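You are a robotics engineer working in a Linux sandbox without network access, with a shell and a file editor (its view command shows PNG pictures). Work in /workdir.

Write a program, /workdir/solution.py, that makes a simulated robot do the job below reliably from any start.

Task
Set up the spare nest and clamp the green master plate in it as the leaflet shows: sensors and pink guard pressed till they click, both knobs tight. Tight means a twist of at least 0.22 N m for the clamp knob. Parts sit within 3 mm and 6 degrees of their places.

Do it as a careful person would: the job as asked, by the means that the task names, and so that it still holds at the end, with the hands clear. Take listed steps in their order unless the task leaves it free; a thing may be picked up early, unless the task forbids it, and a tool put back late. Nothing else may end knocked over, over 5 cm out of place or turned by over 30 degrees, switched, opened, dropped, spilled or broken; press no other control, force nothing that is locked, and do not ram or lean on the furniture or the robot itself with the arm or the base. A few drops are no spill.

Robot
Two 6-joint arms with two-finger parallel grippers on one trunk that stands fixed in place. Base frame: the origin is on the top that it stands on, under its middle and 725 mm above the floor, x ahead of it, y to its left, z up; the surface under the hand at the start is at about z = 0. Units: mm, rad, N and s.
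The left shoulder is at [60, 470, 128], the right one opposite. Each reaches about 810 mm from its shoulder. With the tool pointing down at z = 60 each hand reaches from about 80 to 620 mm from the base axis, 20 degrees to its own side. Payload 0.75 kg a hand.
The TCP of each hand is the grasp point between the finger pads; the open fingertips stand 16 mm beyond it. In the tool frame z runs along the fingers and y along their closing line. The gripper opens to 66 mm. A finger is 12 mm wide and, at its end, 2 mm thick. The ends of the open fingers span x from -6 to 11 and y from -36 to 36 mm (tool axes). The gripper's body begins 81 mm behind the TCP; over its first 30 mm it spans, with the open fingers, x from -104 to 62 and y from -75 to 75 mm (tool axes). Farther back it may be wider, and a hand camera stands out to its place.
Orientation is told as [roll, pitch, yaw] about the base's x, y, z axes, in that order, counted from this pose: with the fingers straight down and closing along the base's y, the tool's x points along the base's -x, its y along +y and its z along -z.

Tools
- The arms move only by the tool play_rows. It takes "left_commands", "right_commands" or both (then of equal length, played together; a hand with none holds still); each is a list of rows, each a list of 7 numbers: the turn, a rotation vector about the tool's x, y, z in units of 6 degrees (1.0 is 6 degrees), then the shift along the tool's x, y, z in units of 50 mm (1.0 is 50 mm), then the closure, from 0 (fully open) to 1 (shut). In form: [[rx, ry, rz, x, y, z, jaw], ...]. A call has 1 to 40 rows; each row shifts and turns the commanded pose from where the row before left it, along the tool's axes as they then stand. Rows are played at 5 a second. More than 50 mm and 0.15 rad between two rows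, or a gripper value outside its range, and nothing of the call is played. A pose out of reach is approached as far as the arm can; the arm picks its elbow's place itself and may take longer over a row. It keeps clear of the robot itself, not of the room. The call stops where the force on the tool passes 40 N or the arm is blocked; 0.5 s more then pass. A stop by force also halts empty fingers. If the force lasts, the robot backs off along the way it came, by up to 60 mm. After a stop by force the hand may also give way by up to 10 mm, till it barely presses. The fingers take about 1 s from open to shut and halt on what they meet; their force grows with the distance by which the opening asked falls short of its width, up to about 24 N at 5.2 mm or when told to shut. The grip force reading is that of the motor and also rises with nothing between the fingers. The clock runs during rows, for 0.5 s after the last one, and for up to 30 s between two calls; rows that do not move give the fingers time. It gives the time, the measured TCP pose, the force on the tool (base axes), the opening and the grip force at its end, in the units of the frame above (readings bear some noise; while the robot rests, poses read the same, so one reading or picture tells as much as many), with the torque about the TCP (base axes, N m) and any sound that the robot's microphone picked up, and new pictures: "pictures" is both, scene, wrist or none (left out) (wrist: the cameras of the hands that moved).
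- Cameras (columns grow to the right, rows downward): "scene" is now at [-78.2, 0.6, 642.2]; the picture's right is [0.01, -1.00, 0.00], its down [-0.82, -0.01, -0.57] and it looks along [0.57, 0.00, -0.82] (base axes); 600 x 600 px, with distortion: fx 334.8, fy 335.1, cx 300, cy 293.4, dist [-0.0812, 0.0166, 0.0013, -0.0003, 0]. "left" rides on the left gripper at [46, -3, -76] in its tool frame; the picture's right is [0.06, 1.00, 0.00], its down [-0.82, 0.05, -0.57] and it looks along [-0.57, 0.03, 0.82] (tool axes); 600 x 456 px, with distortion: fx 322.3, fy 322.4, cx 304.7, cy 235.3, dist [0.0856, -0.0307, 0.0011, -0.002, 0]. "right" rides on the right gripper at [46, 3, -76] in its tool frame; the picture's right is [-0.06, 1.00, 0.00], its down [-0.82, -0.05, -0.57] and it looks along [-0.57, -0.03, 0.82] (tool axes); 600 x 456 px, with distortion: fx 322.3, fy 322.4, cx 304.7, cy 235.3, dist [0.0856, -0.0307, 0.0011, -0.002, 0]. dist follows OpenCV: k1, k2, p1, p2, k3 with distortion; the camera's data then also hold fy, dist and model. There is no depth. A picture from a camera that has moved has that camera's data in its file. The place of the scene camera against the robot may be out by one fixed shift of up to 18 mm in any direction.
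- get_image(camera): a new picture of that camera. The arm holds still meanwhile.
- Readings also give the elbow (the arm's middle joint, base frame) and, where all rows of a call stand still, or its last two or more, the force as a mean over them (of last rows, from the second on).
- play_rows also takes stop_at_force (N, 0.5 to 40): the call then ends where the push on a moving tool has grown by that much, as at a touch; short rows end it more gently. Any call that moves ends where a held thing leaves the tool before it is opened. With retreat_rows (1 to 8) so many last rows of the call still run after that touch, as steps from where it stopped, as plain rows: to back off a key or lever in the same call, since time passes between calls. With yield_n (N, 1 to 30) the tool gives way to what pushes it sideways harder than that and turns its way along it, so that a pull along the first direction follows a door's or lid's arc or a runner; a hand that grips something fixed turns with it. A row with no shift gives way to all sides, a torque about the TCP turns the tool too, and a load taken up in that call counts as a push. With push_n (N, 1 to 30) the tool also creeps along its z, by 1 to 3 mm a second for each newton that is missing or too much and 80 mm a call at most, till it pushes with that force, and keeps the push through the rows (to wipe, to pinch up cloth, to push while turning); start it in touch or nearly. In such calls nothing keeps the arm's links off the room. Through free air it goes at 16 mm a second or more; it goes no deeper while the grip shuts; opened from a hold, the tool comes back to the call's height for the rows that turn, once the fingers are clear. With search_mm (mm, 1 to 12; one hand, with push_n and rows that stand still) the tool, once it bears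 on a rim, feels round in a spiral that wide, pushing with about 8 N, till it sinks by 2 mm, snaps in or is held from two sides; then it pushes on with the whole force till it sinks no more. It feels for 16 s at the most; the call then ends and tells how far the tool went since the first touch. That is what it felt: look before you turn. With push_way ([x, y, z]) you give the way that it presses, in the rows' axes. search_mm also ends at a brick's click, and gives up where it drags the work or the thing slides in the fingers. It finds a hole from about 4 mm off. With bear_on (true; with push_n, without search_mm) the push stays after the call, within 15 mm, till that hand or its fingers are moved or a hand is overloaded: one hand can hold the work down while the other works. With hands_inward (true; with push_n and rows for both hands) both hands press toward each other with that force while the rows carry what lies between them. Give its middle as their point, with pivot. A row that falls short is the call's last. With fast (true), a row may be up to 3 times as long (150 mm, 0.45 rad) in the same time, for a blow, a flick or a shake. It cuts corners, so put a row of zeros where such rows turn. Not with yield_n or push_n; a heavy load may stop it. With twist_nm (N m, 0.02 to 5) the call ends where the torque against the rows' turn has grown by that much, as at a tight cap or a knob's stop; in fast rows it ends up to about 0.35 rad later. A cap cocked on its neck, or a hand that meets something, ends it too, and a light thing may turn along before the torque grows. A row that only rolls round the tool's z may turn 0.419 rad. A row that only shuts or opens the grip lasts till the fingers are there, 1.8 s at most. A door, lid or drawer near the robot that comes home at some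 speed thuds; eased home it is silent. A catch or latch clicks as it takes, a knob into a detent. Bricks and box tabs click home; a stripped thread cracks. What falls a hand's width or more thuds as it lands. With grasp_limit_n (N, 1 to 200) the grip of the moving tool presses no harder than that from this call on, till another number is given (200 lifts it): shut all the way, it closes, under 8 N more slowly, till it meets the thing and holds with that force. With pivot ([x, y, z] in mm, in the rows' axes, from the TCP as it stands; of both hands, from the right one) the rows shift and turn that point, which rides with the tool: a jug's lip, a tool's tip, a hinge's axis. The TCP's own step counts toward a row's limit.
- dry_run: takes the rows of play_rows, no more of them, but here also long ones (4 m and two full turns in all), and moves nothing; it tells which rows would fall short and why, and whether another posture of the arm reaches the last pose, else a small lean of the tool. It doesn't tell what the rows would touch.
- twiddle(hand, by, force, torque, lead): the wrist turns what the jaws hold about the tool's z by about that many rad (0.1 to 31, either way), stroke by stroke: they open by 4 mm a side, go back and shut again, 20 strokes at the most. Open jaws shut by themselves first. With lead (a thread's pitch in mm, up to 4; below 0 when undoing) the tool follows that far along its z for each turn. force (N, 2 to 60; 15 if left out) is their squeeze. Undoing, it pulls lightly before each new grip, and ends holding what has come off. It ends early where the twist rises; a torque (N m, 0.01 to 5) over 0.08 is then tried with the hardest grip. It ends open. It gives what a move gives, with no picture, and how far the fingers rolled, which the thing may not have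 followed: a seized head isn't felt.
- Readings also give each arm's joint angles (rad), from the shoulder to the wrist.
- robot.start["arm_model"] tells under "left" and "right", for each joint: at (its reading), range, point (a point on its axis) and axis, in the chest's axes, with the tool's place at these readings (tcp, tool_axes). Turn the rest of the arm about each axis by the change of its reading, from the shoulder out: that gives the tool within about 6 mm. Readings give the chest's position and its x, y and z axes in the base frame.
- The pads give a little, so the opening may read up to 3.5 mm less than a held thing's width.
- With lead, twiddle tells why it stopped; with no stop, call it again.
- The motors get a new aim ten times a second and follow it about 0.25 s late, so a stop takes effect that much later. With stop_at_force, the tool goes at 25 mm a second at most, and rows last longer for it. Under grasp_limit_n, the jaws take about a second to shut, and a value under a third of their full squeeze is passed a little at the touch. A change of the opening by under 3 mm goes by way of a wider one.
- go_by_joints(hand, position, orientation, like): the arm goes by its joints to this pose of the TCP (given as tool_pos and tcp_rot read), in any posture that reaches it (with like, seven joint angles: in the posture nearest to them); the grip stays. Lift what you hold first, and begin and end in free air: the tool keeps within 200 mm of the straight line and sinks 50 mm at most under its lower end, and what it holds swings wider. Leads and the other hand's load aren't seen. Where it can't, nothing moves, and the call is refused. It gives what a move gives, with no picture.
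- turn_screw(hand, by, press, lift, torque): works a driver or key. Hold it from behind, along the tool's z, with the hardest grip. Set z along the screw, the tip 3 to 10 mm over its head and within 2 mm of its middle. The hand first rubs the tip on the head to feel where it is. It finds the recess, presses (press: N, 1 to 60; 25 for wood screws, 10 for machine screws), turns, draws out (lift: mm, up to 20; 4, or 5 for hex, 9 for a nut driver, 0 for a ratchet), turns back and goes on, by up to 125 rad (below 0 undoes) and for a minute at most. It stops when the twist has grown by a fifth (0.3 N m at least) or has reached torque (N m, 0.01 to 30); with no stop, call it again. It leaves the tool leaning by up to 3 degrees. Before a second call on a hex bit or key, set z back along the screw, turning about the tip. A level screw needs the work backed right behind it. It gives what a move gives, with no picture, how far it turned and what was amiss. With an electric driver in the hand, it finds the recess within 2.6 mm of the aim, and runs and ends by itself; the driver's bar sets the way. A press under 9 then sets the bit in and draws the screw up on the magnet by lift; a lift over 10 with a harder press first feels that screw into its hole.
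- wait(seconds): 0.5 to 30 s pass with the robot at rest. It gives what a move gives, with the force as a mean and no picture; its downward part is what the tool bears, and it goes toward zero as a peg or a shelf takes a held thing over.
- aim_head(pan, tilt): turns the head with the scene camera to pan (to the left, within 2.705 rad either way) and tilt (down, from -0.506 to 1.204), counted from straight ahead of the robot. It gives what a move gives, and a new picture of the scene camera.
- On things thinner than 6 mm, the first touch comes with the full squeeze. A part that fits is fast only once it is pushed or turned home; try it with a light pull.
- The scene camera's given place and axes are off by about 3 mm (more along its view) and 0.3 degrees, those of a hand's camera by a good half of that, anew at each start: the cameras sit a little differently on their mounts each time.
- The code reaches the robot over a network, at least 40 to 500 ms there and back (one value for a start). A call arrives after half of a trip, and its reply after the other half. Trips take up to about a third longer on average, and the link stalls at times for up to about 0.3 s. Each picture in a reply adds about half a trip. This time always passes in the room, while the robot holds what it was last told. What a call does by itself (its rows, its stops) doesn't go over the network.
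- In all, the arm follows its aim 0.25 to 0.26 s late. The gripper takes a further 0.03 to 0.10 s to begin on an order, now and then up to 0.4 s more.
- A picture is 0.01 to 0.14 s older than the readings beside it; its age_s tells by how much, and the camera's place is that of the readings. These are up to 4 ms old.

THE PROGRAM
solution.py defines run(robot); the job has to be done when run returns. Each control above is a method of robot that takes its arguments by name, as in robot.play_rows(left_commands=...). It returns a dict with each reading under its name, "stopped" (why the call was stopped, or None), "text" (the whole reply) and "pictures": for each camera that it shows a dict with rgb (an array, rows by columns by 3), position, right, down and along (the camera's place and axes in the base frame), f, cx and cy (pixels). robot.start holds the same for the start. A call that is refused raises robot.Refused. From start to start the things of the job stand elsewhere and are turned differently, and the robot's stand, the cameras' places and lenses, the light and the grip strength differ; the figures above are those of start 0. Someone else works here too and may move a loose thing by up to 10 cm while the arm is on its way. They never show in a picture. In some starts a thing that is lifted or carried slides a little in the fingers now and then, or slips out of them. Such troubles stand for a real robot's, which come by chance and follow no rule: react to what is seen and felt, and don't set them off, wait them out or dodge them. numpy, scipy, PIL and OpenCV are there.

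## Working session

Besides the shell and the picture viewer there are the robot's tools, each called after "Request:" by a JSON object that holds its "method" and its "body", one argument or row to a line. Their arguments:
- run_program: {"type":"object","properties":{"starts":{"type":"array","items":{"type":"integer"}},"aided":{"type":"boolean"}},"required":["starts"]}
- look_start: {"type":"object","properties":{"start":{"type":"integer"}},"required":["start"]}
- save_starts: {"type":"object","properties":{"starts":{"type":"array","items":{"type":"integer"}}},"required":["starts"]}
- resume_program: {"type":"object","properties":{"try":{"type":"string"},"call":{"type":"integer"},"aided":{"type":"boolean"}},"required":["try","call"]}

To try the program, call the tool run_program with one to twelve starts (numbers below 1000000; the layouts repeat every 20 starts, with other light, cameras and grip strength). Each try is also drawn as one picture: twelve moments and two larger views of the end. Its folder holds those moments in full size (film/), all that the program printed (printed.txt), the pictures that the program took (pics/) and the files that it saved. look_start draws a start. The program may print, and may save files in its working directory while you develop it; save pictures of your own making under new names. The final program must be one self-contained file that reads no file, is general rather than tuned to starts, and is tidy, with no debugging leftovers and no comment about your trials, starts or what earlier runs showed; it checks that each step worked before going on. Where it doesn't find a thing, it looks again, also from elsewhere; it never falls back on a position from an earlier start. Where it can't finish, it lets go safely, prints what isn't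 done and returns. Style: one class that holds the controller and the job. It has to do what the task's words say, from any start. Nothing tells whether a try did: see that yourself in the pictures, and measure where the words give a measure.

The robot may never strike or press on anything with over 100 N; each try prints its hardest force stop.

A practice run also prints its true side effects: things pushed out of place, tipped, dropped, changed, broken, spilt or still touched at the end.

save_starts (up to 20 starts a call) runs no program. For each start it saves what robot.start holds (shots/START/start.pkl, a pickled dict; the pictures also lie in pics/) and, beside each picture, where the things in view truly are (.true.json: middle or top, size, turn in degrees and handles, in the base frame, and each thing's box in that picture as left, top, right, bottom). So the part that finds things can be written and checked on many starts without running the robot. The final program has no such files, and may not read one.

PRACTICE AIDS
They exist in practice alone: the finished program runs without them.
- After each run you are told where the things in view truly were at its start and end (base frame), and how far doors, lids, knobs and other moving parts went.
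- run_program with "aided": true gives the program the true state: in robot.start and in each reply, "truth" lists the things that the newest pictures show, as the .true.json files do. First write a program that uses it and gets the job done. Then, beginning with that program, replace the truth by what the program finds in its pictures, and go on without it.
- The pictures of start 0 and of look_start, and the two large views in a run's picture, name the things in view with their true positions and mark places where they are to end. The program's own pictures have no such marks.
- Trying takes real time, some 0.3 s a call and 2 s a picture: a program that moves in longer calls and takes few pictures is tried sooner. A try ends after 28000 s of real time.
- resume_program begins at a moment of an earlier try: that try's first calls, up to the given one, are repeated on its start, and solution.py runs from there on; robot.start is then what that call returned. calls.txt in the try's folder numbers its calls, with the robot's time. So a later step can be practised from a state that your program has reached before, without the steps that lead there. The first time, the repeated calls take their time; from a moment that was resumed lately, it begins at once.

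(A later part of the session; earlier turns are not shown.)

```bash
cd /workdir; cat src/o_search.py; cat dev/aid.py dev/rec.py
```

```text
    # ------------------------------------------------------------------------ searching

    def supports(self):
        return [thing for thing in self.things() if thing.kind in ("nest", "rack", "plate") or self.seat_of(thing)]

    def seat_of(self, part):
        return next((seat for step in self.steps for seat in step if seat.part is part), None)

    def loose_parts(self, *kinds):
        return [part for part in self.things() if part.kind in (kinds or KINDS) and not self.seat_of(part)]

    def open_seats(self):
        return [seat for step in self.steps for seat in step if not seat.part]

    def lacking(self, least=SURE):
        """The kinds of which fewer parts are known, as surely as this, than seats are open."""
        wanted = [seat.kind for seat in self.open_seats()]
        return {kind for kind in wanted if sum(part.quality > least for part in self.loose_parts(kind)) < wanted.count(kind)}

    def forget(self, part):
        self.parts = [other for other in self.parts if other is not part]

    def overview(self):
        """A picture of the scene camera with both arms out of the way, and the bench's tint in it."""
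        for hand in HANDS:
            self.park(hand)
        view = view_of(self.robot.get_image(camera="scene")["pictures"]["scene"], self.scene_pose)
        return view, np.median(bench_tint(view, self.nest), 0)

    def find_furniture(self):
        """Finds the bench, the rack and the plate on its rails, and adds what stands fixed."""
        view, tint = self.overview()
        blue = ~widened(~colour_masks(view, tint)["bench"], 3)
        _, labels, sizes, _ = cv2.connectedComponentsWithStats(blue.astype(np.uint8))
        ground = at_height(view, np.argwhere(blue & (sizes[labels, 4] > 400))[:, ::-1], 0)[:, :2]
        bench = np.array([np.maximum(ground.min(0), [10, -700]), np.minimum(ground.max(0), [800, 700])])
        bases = [(arm.shoulder + arm.errors[9:12]) * [1, 1, 0] for arm in self.arms.values()]
        middle = np.mean([arm.errors[9:11] for arm in self.arms.values()], 0)
        fixed = [thing_of("pole", POLE, shift(*middle)), thing_of("wall", WALL, shift(bench[1, 0] + 8))]
        fixed += [thing_of("base", ARM_BASE, shift(*base)) for base in bases]
        scene = scene_of(view, tint, bench, [])
        account_for(scene, self.furniture + fixed)
        rack, plate = find_large(scene, RACK, 24, [0.5, 0.002, 0.002]), find_large(scene, SHAPES["plate"], 48, [18, 0.002, 0.002])
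        self.note('large', view, rack, plate)
        if min(rack.share, plate.share) < 0.35:
            raise RuntimeError("the scene camera did not find the rack and the plate")
        self.furniture += fixed + [thing_of("rack", RACK, rack.pose), thing_of("rails", RAILS, plate.pose @ shift(z=-plate.pose[2, 3]))]
        self.parts, self.bench, self.last_seen = [thing_of("plate", SHAPES["plate"], plate.pose, RAISED)], bench, rack.pose[:3, 3] - [120, 0, 0]

    def find_plate(self):
        view, tint = self.overview()
        scene = scene_of(view, tint, self.bench, [])
        account_for(scene, [thing for thing in self.furniture if thing.kind == "leaflet"])
        fit = find_large(scene, SHAPES["plate"], 48, [18, 0.1, 0.1])
        self.note('large', view, fit)
        if fit.share < 0.35:
            raise RuntimeError("the scene camera did not find the plate")
        self.parts.append(thing_of("plate", SHAPES["plate"], fit.pose, RAISED))

    def look_over(self, point, reach, hands=HANDS, whim=0.0):
        """Brings the hand that is best placed for it to where its camera has the point in clear view; gives that hand."""
        relief, options = relief_of(self.things()), []
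        for hand in hands:
            arm = self.arms[hand]
            target = carry(arm.mount, [0, -0.2 * reach, reach])
            tools = np.array([reaching(arm.shoulder, point, lean, roll) @ shift(*-target)
                              for lean in np.arange(-0.4, 0.65, 0.1) for roll in span(2.7, 0.3)])
            costs = 0.3 * self.strain(hand, shift(z=-APPROACH) @ tools) + 100 * (unit((tools @ arm.mount)[:, :3, 3] - point)[:, 2] - 0.9) ** 2
            costs += 0.1 * np.abs(joints_for(arm.shoulder, tools)[:, 5] - arm.q[5]) + 0.2 * (hand != self.hand)
            costs += whim * np.tile(self.dice.random(19), 11) + 0.001 * np.linalg.norm(point - arm.shoulder)
            costs[headroom(np.maximum(relief.wide, np.float32(CLUTTER_HEIGHT - 20)), tools, np.r_[finger_points(FULL_OPENING), BODY_POINTS]) < 20] = np.inf
            options.append((costs.min(), hand, tools[costs.argmin()]))
        cost, hand, tool = min(options, key=lambda option: option[0])
        if np.isinf(cost):
            return self.look_over(point, reach + 50, hands, whim) if reach < 300 else None
        self.park(OTHER[hand])
        self.arms[hand].jaw = 0.0
        self.travel(hand, tool)
        return hand

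    def examine(self, point, reach, whim=0.0, on_nest=False):
        hand = self.look_over(point, reach, whim=whim)
        if hand:
            self.observe(hand, self.look(hand), on_nest)

    def search(self, laps):
        """Looks over the bench, outward from where a part was last seen, till no part is lacking."""
        centre, examined = self.last_seen * [1, 1, 0], []
        for lap in range(laps):
            corner = centre[:2] + (self.dice.uniform(-85, 85, 2) if lap else 0)
            grid = np.stack(np.meshgrid(corner[0] + span(680, 170), corner[1] + span(1190, 170)), -1).reshape(-1, 2)
            grid = grid[((grid > self.bench[0] - 20) & (grid < self.bench[1] + 20)).all(1)].clip(self.bench[0] + 80, self.bench[1] - 80)
            points = sorted(np.c_[grid, 0 * grid[:, 0]], key=lambda point: np.linalg.norm(point - centre))
            for point in points:
                if not self.lacking(0):
                    break
                self.examine(point, 280, whim=min(lap, 1), on_nest=distance(NEST, carry(inverse(self.nest.pose), point)) < 40)
            while doubtful := [part for part in self.loose_parts(*self.lacking())
                               if part.quality <= SURE and all(np.linalg.norm(part.pose[:3, 3] - point) > 25 for point in examined)]:
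                examined.append(doubtful[0].pose[:3, 3])
                self.examine(carry(doubtful[0].pose, KINDS[doubtful[0].kind].middle), 190)
            if not self.lacking(0):
                return

    def observe(self, hand, view, on_nest=False):
        """Brings the list of loose parts up to date with a view; on_nest also seeks grey parts on the nest."""
        scene = scene_of(view, self.arms[hand].tint, self.bench, self.supports())
        if on_nest:
            scene.odd = odd_patches(view, scene.colours, self.nest) & ~union(silhouettes(view, self.supports()[1:]).values(), view.free)
        doubtful = []
        for part in self.loose_parts():
            kind = KINDS[part.kind]
            middle = carry(part.pose, kind.middle)
            reach = np.linalg.norm(middle - view.pose[:3, 3])
            if part.kind == "plate" or reach > 380 or sample(view.free, project(view, middle[None]))[0] < 1:
                continue
            account_for(scene, self.things(part))
            in_view, coloured, _ = agreement(scene, kind, part.pose)
            if in_view > 0.5 and coloured < 0.15:
                self.forget(part)
            elif in_view > 0.8 and reach / in_view < 1.15 * part.range:
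                scene.news[kind.colour] |= scene.colours[kind.colour]
                again = fit_part(scene, kind, part.pose, part.spread)
                if again.quality > 0.9 or again.quality > part.quality:
                    vars(part).update(vars(again))
                if again.quality <= 0.9:
                    doubtful.append((part, again.quality))
        for part, _ in doubtful:
            self.forget(part)
        account_for(scene, self.things())
        self.parts += new_parts(scene)
        for part, quality in doubtful:
            part.quality = (part.quality + quality) / 2
            if part.quality > 0.6 and agreement(scene, KINDS[part.kind], part.pose)[0] > 0.6:
                self.parts.append(part)
        self.note('observed', view)

    # ------------------------------------------------------------------------ the job

    def in_the_way(self, seat):
        """The loose parts that lie on the seat or, for the plate, anywhere on the nest."""
        shape, pose = (NEST_SPACE, self.nest.pose) if seat.kind == "plate" else (KINDS[seat.kind].shape, seat.pose)
        return [part for part in self.loose_parts()
                if part.kind != "plate" and distance(shape, carry(inverse(pose) @ part.pose, KINDS[part.kind].points)).min() < 3]

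    def next_move(self, seats):
        """The plan for the hardest of these seats, or for a part that has to make way first."""
        plans = []
        for seat in seats:
            parts, alike = self.in_the_way(seat), [other for other in seats if other.kind == seat.kind]
            if parts and (parts[0].kind != seat.kind or seat.kind == "knob"):
                return self.plan(parts[0], [seat] * (parts[0].kind == seat.kind))
            spare = [other for other in alike if other is not seat and seat.kind in ("pin", "post") and not self.in_the_way(other)]
            parts = parts or sorted(self.loose_parts(seat.kind), key=lambda part: -part.quality)[:len(alike)]
            plans.append(min((self.plan(part, [seat, *spare]) for part in parts), key=lambda plan: plan.cost))
        if any(np.isfinite(plan.cost) for plan in plans):
            return max(plans, key=lambda plan: plan.cost if np.isfinite(plan.cost) else -1)
        stuck = plans[0].part
        neighbours = sorted((part for part in self.loose_parts() if part is not stuck and part.kind != "plate"),
                            key=lambda part: np.linalg.norm(part.pose[:3, 3] - stuck.pose[:3, 3]))
        return min((self.plan(part) for part in neighbours[:3]), default=plans[0],
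                   key=lambda plan: plan.cost + 0.1 * np.linalg.norm(plan.part.pose[:3, 3] - stuck.pose[:3, 3]))

    def advance(self):
        """Does the next thing that the job needs; tells whether there is more that can be done."""
        if not self.nest:
            for hand in HANDS:
                self.park(hand)
            self.find_nest()
        for hand in HANDS:
            if self.arms[hand].tint is None:
                self.calibrate(hand)
        if self.bench is None:
            self.find_furniture()
        if "plate" in self.lacking(0):
            self.find_plate()
        seats = next(filter(None, ([seat for seat in step if not seat.part] for step in self.steps)))
        needed = {seat.kind for seat in seats}
        if self.lacking(0) - (self.not_found - needed):
            self.search(laps=4 if self.lacking(0) & needed and self.not_found else 2)
            if self.lacking(0) & needed & self.not_found:
                return False
            self.not_found = self.lacking(0)
            return True
        plan = self.next_move(seats)
        if np.isinf(plan.cost):
            self.examine(plan.start[:3, 3], 200, whim=1.0, on_nest=True)
            raise RuntimeError(f"there is no way to move the {plan.part.kind}")
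        self.move(plan)
        return bool(self.open_seats())

    def free_hand(self):
        """After a setback: gets the hand that moved last empty and clear of everything."""
        hand, arm = self.hand, self.arms[self.hand]
        if arm.held and arm.opening < 3:
            self.last_seen = carry(self.tool(hand) @ arm.grip, KINDS[arm.held.kind].middle)
            self.forget(arm.held)
            arm.held = None
        if not arm.held and arm.jaw == 1:
            self.set_opening(hand, arm.opening + FINGER_PLAY, rest=2)
        if self.tool(hand)[2, 3] < 150:
            self.lift(hand, 35)
        if arm.held:
            self.get_rid_of(hand)

    def run(self):
        going_on, troubled = True, False
        while (going_on or troubled) and len(self.mishaps) < MOST_SETBACKS + 3:
            try:
                if troubled:
                    self.free_hand()
                    going_on, troubled = len(self.mishaps) < MOST_SETBACKS, False
                else:
                    going_on = self.advance()
            except (RuntimeError, self.robot.Refused) as setback:
                self.note('setback', setback)
                print(f"Setback: {setback}")
                self.mishaps.append((self.hand, self.tool(self.hand)))
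                troubled = True
        self.finish()

    def finish(self):
        for hand in HANDS:
            try:
                self.set_opening(hand, FULL_OPENING)
                self.arms[hand].held = None
                self.park(hand)
            except (RuntimeError, self.robot.Refused) as setback:
                print(f"The {hand} arm is not parked: {setback}")
        left = [seat.kind for seat in self.open_seats()] if self.steps else ["all steps"]
        print("Not done: " + ", ".join(left) if left else "The nest is set up and the plate is clamped.")


def run(robot):
    NestJob(robot).run()

import os, pickle, time
def dbg_draw(view, shape, pose, name, text=''):
    P = project(view, carry(pose, outline(view, shape, pose)[:, 0]))
    im = np.ascontiguousarray(view.rgb[..., ::-1]).astype('u1')
    if len(P) == 0: P = np.array([[300., 228.]])
    c = (P.min(0)+P.max(0))/2; r = max(np.ptp(P, axis=0).max()/2+22, 40); k = 170/r; o = c-r
    im = cv2.warpAffine(im, np.array([[k, 0, -o[0]*k], [0, k, -o[1]*k]]), (340, 340), flags=cv2.INTER_LINEAR)
    for u in P: cv2.circle(im, tuple(np.round((u-o)*k*8).astype(int)), 5, (0, 255, 0), -1, cv2.LINE_AA, 3)
    im = np.ascontiguousarray(im[::-1, ::-1]); cv2.putText(im, name+' '+text, (4, 14), 0, .45, (0, 255, 255), 1, cv2.LINE_AA)
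    cv2.imwrite(f'dbg_{name}.jpg', im)
class Exp(NestJob):
    known = ()
    def log(self, *a):
        print(self.robot.n, *a, file=open('notes.txt', 'a'))
    def look(self, hand):
        v = NestJob.look(self, hand); a = self.arms[hand]
        pickle.dump((self.robot.n, hand, v.pose, self.tool(hand), a.opening, self.nest.pose, [(p.kind, p.pose) for p in self.parts], a.held and (a.held.kind, a.grip)), open('looks.pkl', 'ab'))
        return v
    def advance(self):
        self.snap(); return NestJob.advance(self)
    def snap(self):
        pickle.dump((self.robot.n, {k: v for k, v in vars(self).items() if k not in ('robot',)}), open('states.pkl', 'ab'))
    def listen(self, reply):
        NestJob.listen(self, reply)
        if reply.get('heard') and hasattr(self.robot, 'n'): self.log('HEARD', reply['heard'])
    def note(self, what, *a):
        if what in ('measure', 'held', 'nest', 'sits'):
            view, part, fit = a
            self.log('   ', what, part.kind, 'share %.2f n %d' % (fit.share, fit.count), 'step', fit.step[:3], np.degrees(fit.step[3:]))
            dbg_draw(view, part.shape, fit.pose, '%04d_%s' % (self.robot.n, what), '%.2f' % fit.share)
        elif what == 'pre': self.log('   ', what, a[1][:3], np.degrees(a[1][3:]))
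        elif what == 'at':
            d = -self.miss(*a[1:]); self.log('    ', a[0], d[:3], np.degrees(d[3:]))
        elif what == 'fingers': self.log(what, a[0], a[1].share, a[1].step[:3])
        elif what == 'large': self.log(what, *[('%.2f' % f.share, f.pose[:3, 3]) for f in a[1:]])
        elif what == 'setback': self.log('SETBACK', a[0], self.tool(self.hand)[:3, 3])
        elif what == 'stroke':
            h, seat, start, stopped = a
            self.log('     stroke', self.tool(h)[:3, 3]-seat.pose[:3, 3], '%.2f' % (self.arms[h].q[5]-start), stopped, self.arms[h].opening, self.robot.last[h+'_torque'])
        elif what == 'plan':
            p = a[0]
            self.log('PLAN', p.part.kind, p.hand, 'cost %.1f' % p.cost, 'lean %.0f %.0f' % tuple(np.degrees(np.arccos(-(x@p.grasp.tool)[2, 2])) for x in (p.start, p.goal)), 'w', p.grasp.width, p.start[:3, 3].round(), p.goal[:3, 3].round(), 'seat' if p.seat else 'rest', p.is_last, 't %.0f cpu %.0f' % (self.robot.last['time_s'], time.process_time()))
        elif what == 'observed':
            def tag(p): return '%s%s q%.2f t%.0f' % (p.kind, p.pose[:3, 3].round(), p.quality, np.degrees(np.arccos(np.clip(p.pose[2, 2], -1, 1))))
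            new = [tag(p) for p in self.parts if not any(p is k for k in self.known)]; gone = [tag(k) for k in self.known if not any(p is k for p in self.parts)]
            self.log('    obs', a[0].pose[:3, 3].round(), 'seeds', len(new_parts.log), *(['NEW', *new] if new else []), *(['GONE', *gone] if gone else [])); self.known = list(self.parts); new_parts.log.clear()
def run(robot):
    j = Exp(robot)
    try: j.run()
    except Exception:
        import traceback; j.log(traceback.format_exc()); raise
    j.log('END', [s.kind for s in j.open_seats()]); j.snap()


import pickle as _pickle, time as _time, traceback as _tb
np.set_printoptions(precision=2, suppress=True, linewidth=220)
class _Rec:
    def __init__(s, robot):
        s._r = robot; s.start = robot.start; s.Refused = robot.Refused; s.n = 0; s.last = robot.start
        s._f = open('calls.pkl', 'wb'); s._put('start', {}, robot.start)
    def _put(s, name, k, o):
        if isinstance(o, dict):
            o = dict(o); o['pictures'] = {c: {**p, 'rgb': cv2.imencode('.png', np.asarray(p['rgb']))[1] if name == 'start' else None} for c, p in (o.get('pictures') or {}).items()}
        _pickle.dump((name, k, o), s._f); s._f.flush()
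    def __getattr__(s, name):
        def call(**k):
            s.n += 1
            try: o = getattr(s._r, name)(**k)
            except s.Refused as e:
                s._put(name, k, str(e)); raise
            s._put(name, k, o); s.last = {**s.last, **o}; return o
        return call
_run = run
def run(robot):
    _run(robot if 'replay' in vars(type(robot)) else _Rec(robot))
```

```bash
cd /workdir; cat src/b_shapes.py src/d_gripper.py src/e_kinds.py
```

```text
# ---------------------------------------------------------------------------- shapes
#
# A solid is a row (round, x, y, foot, top, a, b): an upright cone with the radii a and b at its
# foot and top, or a box with the half sides a and b. A crease is a sample of a visible edge:
# its point, its tangent, the normals of its two faces and the change of tone outward across it
# (zero where that depends on the light).

BRIGHTER, DARKER, LESS_RED, ANY_TONE = (1, 0, 0), (-1, 0, 0), (0, -1, 0), (0, 0, 0)


def creases(points, tangents, one_face, other_face, tone=ANY_TONE):
    return np.stack(np.broadcast_arrays(points, tangents, one_face, other_face, np.array(tone, float)), 1)


def spokes(count):
    angles = (np.arange(count) + 0.5) * 2 * np.pi / count
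    return np.c_[np.cos(angles), np.sin(angles), np.zeros(count)]


def ring(x, y, z, radius, tone=ANY_TONE, face=UP):
    """A circle on a level face."""
    out = spokes(int(12 + 1.5 * radius))
    return creases([x, y, z] + radius * out, np.cross(UP, out), face, face, tone)


def line(start, end, one_face=UP, other_face=UP, tone=ANY_TONE, spacing=3.5):
    start, end = np.array(start, float), np.array(end, float)
    count = int(np.clip(np.linalg.norm(end - start) / spacing, 2, 24))
    shares = (np.arange(count)[:, None] + 1) / (count + 1)
    return creases(start + shares * (end - start), unit(end - start), one_face, other_face, tone)


def corners(x, y, z, a, b):
    return np.array([[x - a, y - b, z], [x + a, y - b, z], [x + a, y + b, z], [x - a, y + b, z]], float)


def polygon(points, tone):
    """An anticlockwise outline on a top face."""
    return np.concatenate([line(a, b, tone=tone) for a, b in zip(points, np.roll(points, -1, 0))])


def hull_points(solid):
    is_round, x, y, foot, top, a, b = solid
    if is_round:
        return np.r_[[x, y, foot] + a * spokes(16), [x, y, top] + b * spokes(16)]
    return np.r_[corners(x, y, foot, a, b), corners(x, y, top, a, b)]


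def shape_of(solids=(), marks=(), colour=None):
    solids = np.array(solids, float).reshape(-1, 7)
    hull = np.concatenate([np.zeros((0, 3)), *map(hull_points, solids)])
    return SimpleNamespace(solids=solids, creases=np.concatenate([np.zeros((0, 5, 3)), *marks]), hull=hull,
                           bounds=(hull.min(0, initial=np.inf), hull.max(0, initial=-np.inf)),
                           colours=[colour] * len(solids))


def joined(*shapes):
    whole = shape_of(np.concatenate([shape.solids for shape in shapes]), [shape.creases for shape in shapes])
    whole.colours = [colour for shape in shapes for colour in shape.colours]
    return whole


def turned(profile, colour=None, x=0.0, y=0.0):
    """A turned body from its (radius, height) corners, foot first."""
    profile = np.array([(0, profile[0][1]), *profile, (0, profile[-1][1])], float)
    slopes = unit(np.diff(profile, axis=0))
    rims = []
    for (radius, z), below, above in zip(profile[1:-1], slopes, slopes[1:]):
        if below @ above < 0.85:
            out = spokes(int(12 + 2 * radius))
            faces = [out * slope[1] - UP * slope[0] for slope in (below, above)]
            rims.append(creases([x, y, z] + radius * out, np.cross(UP, out), *faces))
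    cones = [(1, x, y, z0, z1, r0, r1) for (r0, z0), (r1, z1) in zip(profile, profile[1:]) if z1 > z0]
    return shape_of(cones, rims, colour)


def box(length, width, height, colour=None, x=0.0, y=0.0, bevel=0.0):
    foot, rise, edges = corners(x, y, bevel, length / 2 - bevel, width / 2 - bevel), (height - 2 * bevel) * UP, []
    sides = np.array([[0, -1, 0], [1, 0, 0], [0, 1, 0], [-1, 0, 0]], float)
    for i, (a, b) in enumerate(zip(foot, np.roll(foot, -1, 0))):
        edges += [line(a, b, sides[i], -UP), line(a + rise, b + rise, sides[i], UP), line(a, a + rise, sides[i], sides[i - 1])]
    return shape_of([(0, x, y, 0, height, length / 2, width / 2)], edges, colour)


def bores(height, *holes):
    """The mouths of holes (x, radius) that go right through."""
    return shape_of(marks=[ring(x, 0, z, radius, face=face)
                           for x, radius in holes for z, face in ((height, UP), (0, -UP))])


def distance(shape, points):
    """How far points (in the shape's axes) lie outside the shape; negative inside."""
    is_round, x, y, foot, top, a, b = shape.solids.T
    dx, dy, z = np.abs(points[..., :1] - x), np.abs(points[..., 1:2] - y), points[..., 2:]
    radius = a + (b - a) * np.clip((z - foot) / (top - foot), 0, 1)
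    gaps = np.stack([np.where(is_round, np.hypot(dx, dy) - radius, dx - a),
                     np.where(is_round, -np.inf, dy - b), np.maximum(foot - z, z - top)])
    return (np.linalg.norm(np.maximum(gaps, 0), axis=0) + np.minimum(gaps.max(0), 0)).min(-1)


def surface_points(shape):
    sides = [side for eye in 1000 * spokes(3) for side in limbs(shape, eye)]
    return np.r_[shape.hull, np.concatenate([shape.creases, *sides])[::2, 0]]


def limbs(shape, eye):
    """The lines along which the round solids turn out of sight."""
    lines = []
    for _, x, y, foot, top, a, b in shape.solids[(shape.solids[:, 0] > 0) & (shape.solids[:, 4] > shape.solids[:, 3] + 4)]:
        grazing = (a + (b - a) * (eye[2] - foot) / (top - foot)) / (np.hypot(eye[0] - x, eye[1] - y) + 1e-9)
        if abs(grazing) < 0.95:
            for angle in np.arctan2(eye[1] - y, eye[0] - x) + np.arccos(grazing) * np.array([-1, 1]):
                out = np.array([np.cos(angle), np.sin(angle), 0])
                ends = [x, y, foot] + a * out, [x, y, top] + b * out
                lines.append(line(*ends, unit(eye - ends[0]), unit(eye - ends[0]), spacing=2.5))
    return lines


# ---------------------------------------------------------------------------- the kit

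NEST_TOP, NEST_FLOOR = 16.0, 5.0
SOCKETS = [(35.1, -45.0), (-50.0, -35.0)]
POCKETS = {"long block": (90.0, 54.8, 7.3, 36.3), "medium block": (7.0, 67.8, 9.3, 28.3),
           "short block": (-77.0, 77.7, 11.3, 20.3)}
PIN_HOLES = [(94.9, -95.6), (-116.0, -95.6), (-116.0, 21.3)]
POST_HOLES = [(127.5, 49.8), (127.5, -40.1)]
STUD_X, STUD_Y, DOWEL_Y, STUD_TOP = 10.0, 132.1, 157.1, 86.0
PLATE_SEAT, PLATE_TOP = (4.3, -0.2, 54.0), 4.8
SLOT_ANGLES = [-0.3, 29.5, -30.0, -44.2, -59.0, -89.7, -134.6, -150.0, 180.4, 149.0, 135.4, 119.4]


def nest_shape():
    marks = [polygon(corners(0, 0, NEST_TOP, 144.9, 175.0), DARKER),
             ring(-80, 143, NEST_TOP, 21.65, DARKER), ring(-80, 143, NEST_TOP, 24.0, BRIGHTER)]
    marks += [polygon(corners(x, y, NEST_TOP, a, b), BRIGHTER) for x, y, a, b in POCKETS.values()]
    marks += [ring(x, y, NEST_TOP, 10.4, LESS_RED) for x, y in SOCKETS]
    marks += [ring(x, y, NEST_TOP, 5.05, BRIGHTER) for x, y in PIN_HOLES]
    marks += [ring(x, y, NEST_TOP, 3.9, BRIGHTER) for x, y in POST_HOLES]
    marks += [ring(x, y, NEST_TOP, radius, tone) for x, y, _ in corners(0.3, 0, 0, 127.3, 158.2)
              for radius, tone in ((2.3, BRIGHTER), (5.7, DARKER))]
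    studs = [turned([(3.7, NEST_TOP), (3.7, STUD_TOP - 0.8), (3.0, STUD_TOP)], "grey", STUD_X, side * STUD_Y)
             for side in (-1, 1)]
    dowels = [shape_of([(1, STUD_X, side * DOWEL_Y, NEST_TOP, 72.5, 3.0, 3.0)], colour="grey") for side in (-1, 1)]
    return joined(shape_of([(0, 0, 0, 0, NEST_TOP, 145, 175)], marks, "grey"), *studs, *dowels)


def plate_shape():
    """The master plate, with its origin under the boss."""
    rim = [(113.7, -111.2), (113.7, 111.5), (-209.3, 111.5), (-209.3, 76.3), (-132.1, 76.3), (-132.1, -111.2)]
    marks = [polygon(np.array([(x, y, PLATE_TOP + 1.1) for x, y in rim]), ANY_TONE), ring(-81.2, 0.8, PLATE_TOP + 1, 7.4, DARKER)]
    marks += [ring(x - PLATE_SEAT[0], y - PLATE_SEAT[1], PLATE_TOP, 5.1) for x, y in PIN_HOLES]
    marks += [ring(x, y, PLATE_TOP, 2.8, BRIGHTER) for x, y in ((36.6, 72.3), (18.0, 72.5), (37.8, 41.1), (18.2, 40.8))]
    marks += [polygon(carry(turn(z=np.radians(angle)), corners(48.5, 0, PLATE_TOP, 11, 0.9)), BRIGHTER)[np.r_[:6, 8:14]]
              for angle in SLOT_ANGLES]
    sheet = shape_of([(0, -9.2, 0.15, 0, PLATE_TOP, 122.9, 111.35), (0, -170.7, 93.9, 0, PLATE_TOP, 38.6, 17.6)], marks, "green")
    return joined(sheet, turned([(7.3, PLATE_TOP), (4.3, PLATE_TOP + 2.6), (3.7, PLATE_TOP + 10.4)], "green"))


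NEST = nest_shape()
NEST_FACE = shape_of([(0, 0, 0, NEST_TOP - 0.1, NEST_TOP, 145, 175)], colour="grey")
NEST_SPACE = shape_of([(0, 0, 0, NEST_TOP + 4, 80, 140, 170)])
NEST_MARKS = shape_of([(0, x, y, NEST_TOP - 0.1, NEST_TOP, a, b) for x, y, a, b in POCKETS.values()]
                      + [(1, x, y, NEST_TOP - 0.1, NEST_TOP, 6, 6) for x, y in SOCKETS + PIN_HOLES + POST_HOLES]
                      + [(1, x, y, NEST_TOP - 0.1, NEST_TOP, 6, 6) for x, y, _ in corners(0.3, 0, 0, 127.3, 158.2)]
                      + [(1, -80, 143, NEST_TOP - 0.1, NEST_TOP, 25, 25), (0, -134, 0, NEST_TOP - 0.1, NEST_TOP, 9, 100)] + NEST.solids[1:].tolist())
SHAPES = {
    "sensor": joined(turned([(4.5, 0), (5, 1), (5, 11), (8.85, 11), (8.85, 15.8)], "grey"), turned([(8.85, 15.8), (8.85, 44.6)], "orange")),
    "long block": box(72, 14, 50, "grey", bevel=0.65),
    "medium block": box(56, 18, 50, "grey", bevel=0.65),
    "short block": box(40, 22, 50, "grey", bevel=0.65),
    "pin": turned([(4.7, 0), (4.7, 11), (13.5, 11), (13.5, 13.5), (7.25, 13.5), (7.25, 49), (4.2, 49), (4.2, 54.3), (1.5, 58.4)], "grey"),
    "post": turned([(2.8, 0), (3.7, 1.75), (3.7, 11), (8, 11), (8, 56.2), (2.95, 71)], "grey"),
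    "pillar": joined(box(53, 24, 43, "black"), bores(43, (-12.5, 4.5), (12.5, 4.5))),
    "plate": plate_shape(),
    "finger": joined(box(71, 22, 10, "red", bevel=0.15), bores(10, (0, 4.5), (25, 3.5))),
    "collar": joined(turned([(11, 0), (11, 9)], "brass"), bores(9, (0, 4.4))),
    "knob": turned([(8.4, 0), (8.4, 15.7), (16.9, 15.7), (16.9, 27.7), (13.2, 30.3)], "black"),
    "guard": joined(turned([(12.7, 0), (12.7, 17.7), (10.7, 21.6)], "pink"), shape_of(marks=[ring(0, 0, 0, 5, BRIGHTER, -UP)])),
}


RACK = box(122, 238, 15, "dark")
WALL = box(200, 1700, 900, "grey", x=100)
RAILS = box(210, 190, 36, x=-9)
LEAFLET = joined(box(206, 436, 3, "grey", x=262, y=-6), box(30, 436, 270, "grey", x=350, y=-6),
                 shape_of([(0, 174 + 12 * tier, -6, 18 * tier, 18 * tier + 18, 12, 218) for tier in range(15)]))
POLE = turned([(58, 0), (58, 25), (42, 25), (42, 260)])
ARM_BASE = turned([(108, 0), (108, 15), (75, 15), (75, 175)])
# The colours of parts, each with the least half width of a patch that could be a part.
PART_COLOURS = {"orange": 5.5, "red": 4.0, "pink": 6.0, "brass": 3.0, "green": np.inf, "black": 6.0, "grey": 3.5}
# ---------------------------------------------------------------------------- the gripper

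# Cross-sections (z, x from, x to, y from, y to) in tool axes; a finger's y counts from its pad.
FINGER_SECTIONS = [(17, -2.5, 8, 0, 2), (-8, -7, 13, 0, 12), (-32, -11, 18, 0, 22)]
KNUCKLE_SECTIONS = [(-42, -26, 26, 3, 30), (-66, -26, 26, 3, 60)]
BODY_SECTIONS = [[(-42, -26, 26, 22, 55), (-66, -26, 26, 22, 75)], [(-42, -26, 26, -55, -22), (-66, -26, 26, -75, -22)],
                 [(-66, -25, 25, -75, 75), (-95, -25, 25, -75, 75)],
                 [(-68, 25, 62, -15, 15), (-100, 25, 62, -15, 15)], [(-88, -104, -25, -28, 28), (-135, -104, -25, -28, 28)],
                 [(-95, -40, 40, -35, 35), (-240, -40, 40, -35, 35)]]
FINGER_RIM = np.array([(-9.28, 0.2, -25), (-2.16, 0.2, 17.03), (7.98, 0.2, 17.03), (7.98, 1.44, 17.03), (14.5, 14.92, -15)])


def skin(near, far, spacing):
    """Points on the surface between two cross-sections."""
    def filled(low, high):
        return np.linspace(low, high, int(np.max(np.abs(np.subtract(high, low))) / spacing) + 2)

    points = []
    for layer, (z, x0, x1, y0, y1) in enumerate(filled(near, far)):
        grid = np.stack(np.meshgrid(filled(x0, x1), filled(y0, y1), [z]), -1)[:, :, 0]
        points += [grid.reshape(-1, 3)] if layer == 0 else [grid[0], grid[-1], grid[1:-1, 0], grid[1:-1, -1]]
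    return np.concatenate(points)


FINGER_POINTS = np.concatenate([skin(near, far, spacing) for near, far, spacing in zip(FINGER_SECTIONS, FINGER_SECTIONS[1:], (9, 13))])
BODY_POINTS = np.concatenate([skin(near, far, spacing) for (near, far), spacing in zip(BODY_SECTIONS, (25, 25, 30, 20, 25, 50))])


def both_fingers(points, opening):
    outward = points + [0, opening / 2, 0]
    return outward, outward * [1, -1, 1]


def finger_points(opening):
    return np.concatenate(both_fingers(FINGER_POINTS, opening))


def fingertips_shape(opening):
    """The edges of the fingers that the hand's own camera sees against the room."""
    one, other = both_fingers(FINGER_RIM, opening)
    ends = [(0, 1), (1, 2), (3, 4)]
    sides = [(one[b], one[a]) for a, b in ends] + [(other[a], other[b]) for a, b in ends]
    return shape_of(marks=[line(*side, -UP, -UP, BRIGHTER, spacing=1.5) for side in sides])


def mask_fingers(view, tool, opening):
    blocked = np.zeros(view.free.shape, np.uint8)
    for points in (np.r_[FINGER_POINTS, [(-12, 0, -55), (20, 30, -45)]], skin(*KNUCKLE_SECTIONS, 12)):
        for side in both_fingers(points, opening):
            paint_hull(blocked, project(view, carry(tool, side)), 1)
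    view.free[cv2.dilate(blocked, np.ones((5, 5), np.uint8)) > 0] = 0


def reaching(shoulder, point, lean=0.0, roll=0.0):
    """The tool at the point, pointing down and leaning away from the shoulder."""
    bearing = np.arctan2(point[1] - shoulder[1], point[0] - shoulder[0])
    return shift(*point) @ turn(z=bearing) @ turn(y=-lean) @ TOOL_DOWN @ turn(z=roll)


# ---------------------------------------------------------------------------- the room as a relief

RELIEF_CORNER, RELIEF_CELL, RELIEF_CELLS = np.array([-250.0, -850.0]), 2.0, np.array([600, 850])


def relief_of(things):
    """Maps of the things' heights: narrowed by 4 mm, exact, and widened by 2, 10 and 22 mm."""
    heights = np.zeros(RELIEF_CELLS[::-1], np.float32)
    hulls = [carry(thing.pose, hull_points(solid)) for thing in things for solid in thing.shape.solids]
    for hull in sorted(hulls, key=lambda points: points[:, 2].max()):
        paint_hull(heights, (hull[:, :2] - RELIEF_CORNER) / RELIEF_CELL, hull[:, 2].max())
    close, near, wide = (cv2.dilate(heights, cv2.getStructuringElement(cv2.MORPH_ELLIPSE, (size, size))) for size in (3, 11, 23))
    return SimpleNamespace(core=cv2.erode(heights, np.ones((5, 5))), exact=heights, close=close, near=near, wide=wide)


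def headroom(heights, poses, points):
    """For each pose, how far the points that ride with it stay above the map."""
    least = [np.zeros(0)]
    for first in range(0, len(poses), 500):
        placed = poses[first:first + 500, :3].astype(np.float32) @ np.c_[points, np.ones(len(points))].T.astype(np.float32)
        columns, rows = ((placed[:, axis] - float(RELIEF_CORNER[axis])) / RELIEF_CELL for axis in (0, 1))
        least.append((placed[:, 2] - cv2.remap(heights, columns, rows, cv2.INTER_NEAREST)).min(1))
    return np.concatenate(least)


# ---------------------------------------------------------------------------- kinds of parts

ACROSS, BACKWARDS, ALONG, ENDWISE = np.eye(4), turn(z=np.pi), turn(z=np.pi / 2), turn(x=np.pi / 2)
UPRIGHT, FLAT, ON_END, UPSIDE_DOWN = np.eye(4), turn(x=np.pi / 2), turn(y=np.pi / 2), turn(y=np.pi)


RESTING = np.array([20, 20, 0.5, 0.004, 0.004, 0.3])
RAISED = np.array([20, 20, 6, 0.03, 0.03, 0.3])
LEANING = np.array([20, 20, 1.5, 0.3, 0.3, 0.3])
# The share of a part's creases that a good picture shows, where that is less than usual.
CLARITY = {"sensor": 0.7, "pin": 0.66, "finger": 0.8, "knob": 0.74, "guard": 0.76}


def all_round(tilts, spins):
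    """Each tilt at every heading that looks different."""
    counts = [1 if spins > 2 and abs(tilt[2, 2]) > 0.99 else 12 if spins == 2 else 24 for tilt in tilts]
    return [turn(z=index * np.pi / 12) @ tilt for tilt, count in zip(tilts, counts) for index in range(count)]


def grasps_of(shape, grips, pad):
    """The tool's poses in the part's axes, pitched all round each closing axis."""
    grasps = []
    for height, closing, width, depths in grips:
        for rank, depth in enumerate(depths):
            for pitch in np.radians(np.arange(-180, 180, 5)):
                tool = shift(z=height) @ closing @ turn(y=pitch) @ TOOL_DOWN @ shift(x=-pad, z=-depth)
                if distance(shape, carry(tool, finger_points(width + 2))).min() > 0:
                    grasps.append(SimpleNamespace(tool=tool, width=width, cost=0.4 * rank + width / 100))
    return grasps


def kind_of(name, grips, rests, mouth, flips=False, spins=24, pad=2.5, seat_lean=1.1):
    """A kind of part.

    A grip is (height on the part's axis, closing axis, width, depths toward the fingertips), a rest
    is (attitude, cost of setting it down so), and the mouth is how far above its seat it first meets it.
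    """
    shape = SHAPES[name]
    middle = shift(z=shape.bounds[1][2] / 2)
    overturns = (np.eye(4), middle @ turn(x=np.pi) @ inverse(middle)) if flips else (np.eye(4),)
    symmetries = np.array([turn(z=2 * np.pi * spin / spins) @ overturn for overturn in overturns for spin in range(spins)])
    centred = [(attitude @ inverse(middle), cost) for attitude, cost in rests]
    attitudes = all_round([UPRIGHT] + [attitude for attitude, _ in rests if attitude is not UPRIGHT], spins)
    leanings = all_round([turn(y=angle) for angle in np.radians([35, 62, 118, 145]) if spins > 2], spins)
    rests = [(shift(z=-carry(pose, shape.hull)[:, 2].min()) @ pose, cost) for pose, cost in centred]
    return SimpleNamespace(name=name, shape=shape, grasps=grasps_of(shape, grips, pad), rests=rests, mouth=mouth, seat_lean=seat_lean,
                           spins=spins, is_round=spins > 2, middle=middle[:3, 3], symmetries=symmetries, attitudes=attitudes, leanings=leanings, clarity=CLARITY.get(name, 0.88), colour=shape.colours[-1], has_stem=name in ("sensor", "pin", "post"), points=surface_points(shape))


def block_kind(name, mouth, depth):
    length, width, height = np.subtract(*SHAPES[name].bounds[::-1])
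    grips = [(height / 2, closing, size, (depth, 14)) for closing, size in ((ACROSS, width), (ALONG, length), (ENDWISE, height)) if size < 58]
    return kind_of(name, grips, [(UPRIGHT, 0), (FLAT, 1), (ON_END, 1.5)], mouth, flips=True, spins=2)


KINDS = {kind.name: kind for kind in (
    kind_of("sensor", [(32, ACROSS, 18, (2, 11))], [(UPRIGHT, 2), (ON_END, 1), (UPSIDE_DOWN, 0)], 11),
    block_kind("long block", 12, 9),
    block_kind("medium block", 12, 9),
    block_kind("short block", 12, 9),
    kind_of("pin", [(33, ACROSS, 15, (2, 11))], [(UPRIGHT, 3), (turn(y=np.radians(100)), 1)], 11),
    kind_of("post", [(36, ACROSS, 16, (2, 11.5))], [(ON_END, 1)], 11),
    block_kind("pillar", 70, 6),
    kind_of("plate", [(PLATE_TOP + 6, closing, 8, (13,)) for closing in (ALONG, ALONG @ BACKWARDS)], [(UPRIGHT, 0)], 10,
            spins=1, seat_lean=0.05),
    kind_of("finger", [(5, closing @ spin, width, (12.5,)) for closing, width in ((ACROSS, 22), (ENDWISE, 10)) for spin in (ACROSS, BACKWARDS)],
            [(UPRIGHT, 0), (FLAT, 1), (ON_END, 1)], 27, flips=True, spins=1),
    kind_of("collar", [(4.5, ACROSS, 22, (13,))], [(UPRIGHT, 0), (ON_END, 3)], 17, flips=True),
    kind_of("knob", [(21.5, ACROSS, 34, (9, 12))], [(UPRIGHT, 0), (ON_END, 1), (UPSIDE_DOWN, 0)], 8, pad=0, seat_lean=0.02),
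    kind_of("guard", [(11, ACROSS, 25.5, (9, 12))], [(UPRIGHT, 0), (ON_END, 1), (UPSIDE_DOWN, 0)], 8, seat_lean=0.5))}


def leaflet_steps():
    """The leaflet's steps in their order, each a list of kinds of parts with their seats in the nest's axes."""
    clamps = [shift(STUD_X, side * STUD_Y) @ turn(z=side * np.pi / 2) for side in (-1, 1)]
    return [[("sensor", shift(x, y, NEST_FLOOR)) for x, y in SOCKETS],
            [(name, shift(x, y, NEST_FLOOR - 1) @ ALONG) for name, (x, y, _, _) in POCKETS.items()],
            [("pin", shift(x, y, NEST_FLOOR)) for x, y in PIN_HOLES],
            [("post", shift(x, y, NEST_FLOOR)) for x, y in POST_HOLES],
            [("pillar", clamp @ shift(x=12.5, z=NEST_TOP)) for clamp in clamps],
            [("plate", shift(*PLATE_SEAT))],
            [("finger", clamp @ shift(z=59)) for clamp in clamps],
            [("collar", clamp @ shift(z=69)) for clamp in clamps],
            [("knob", clamp @ shift(z=78)) for clamp in clamps],
            [("guard", shift(*PLATE_SEAT) @ shift(z=PLATE_TOP + 2))]]
```

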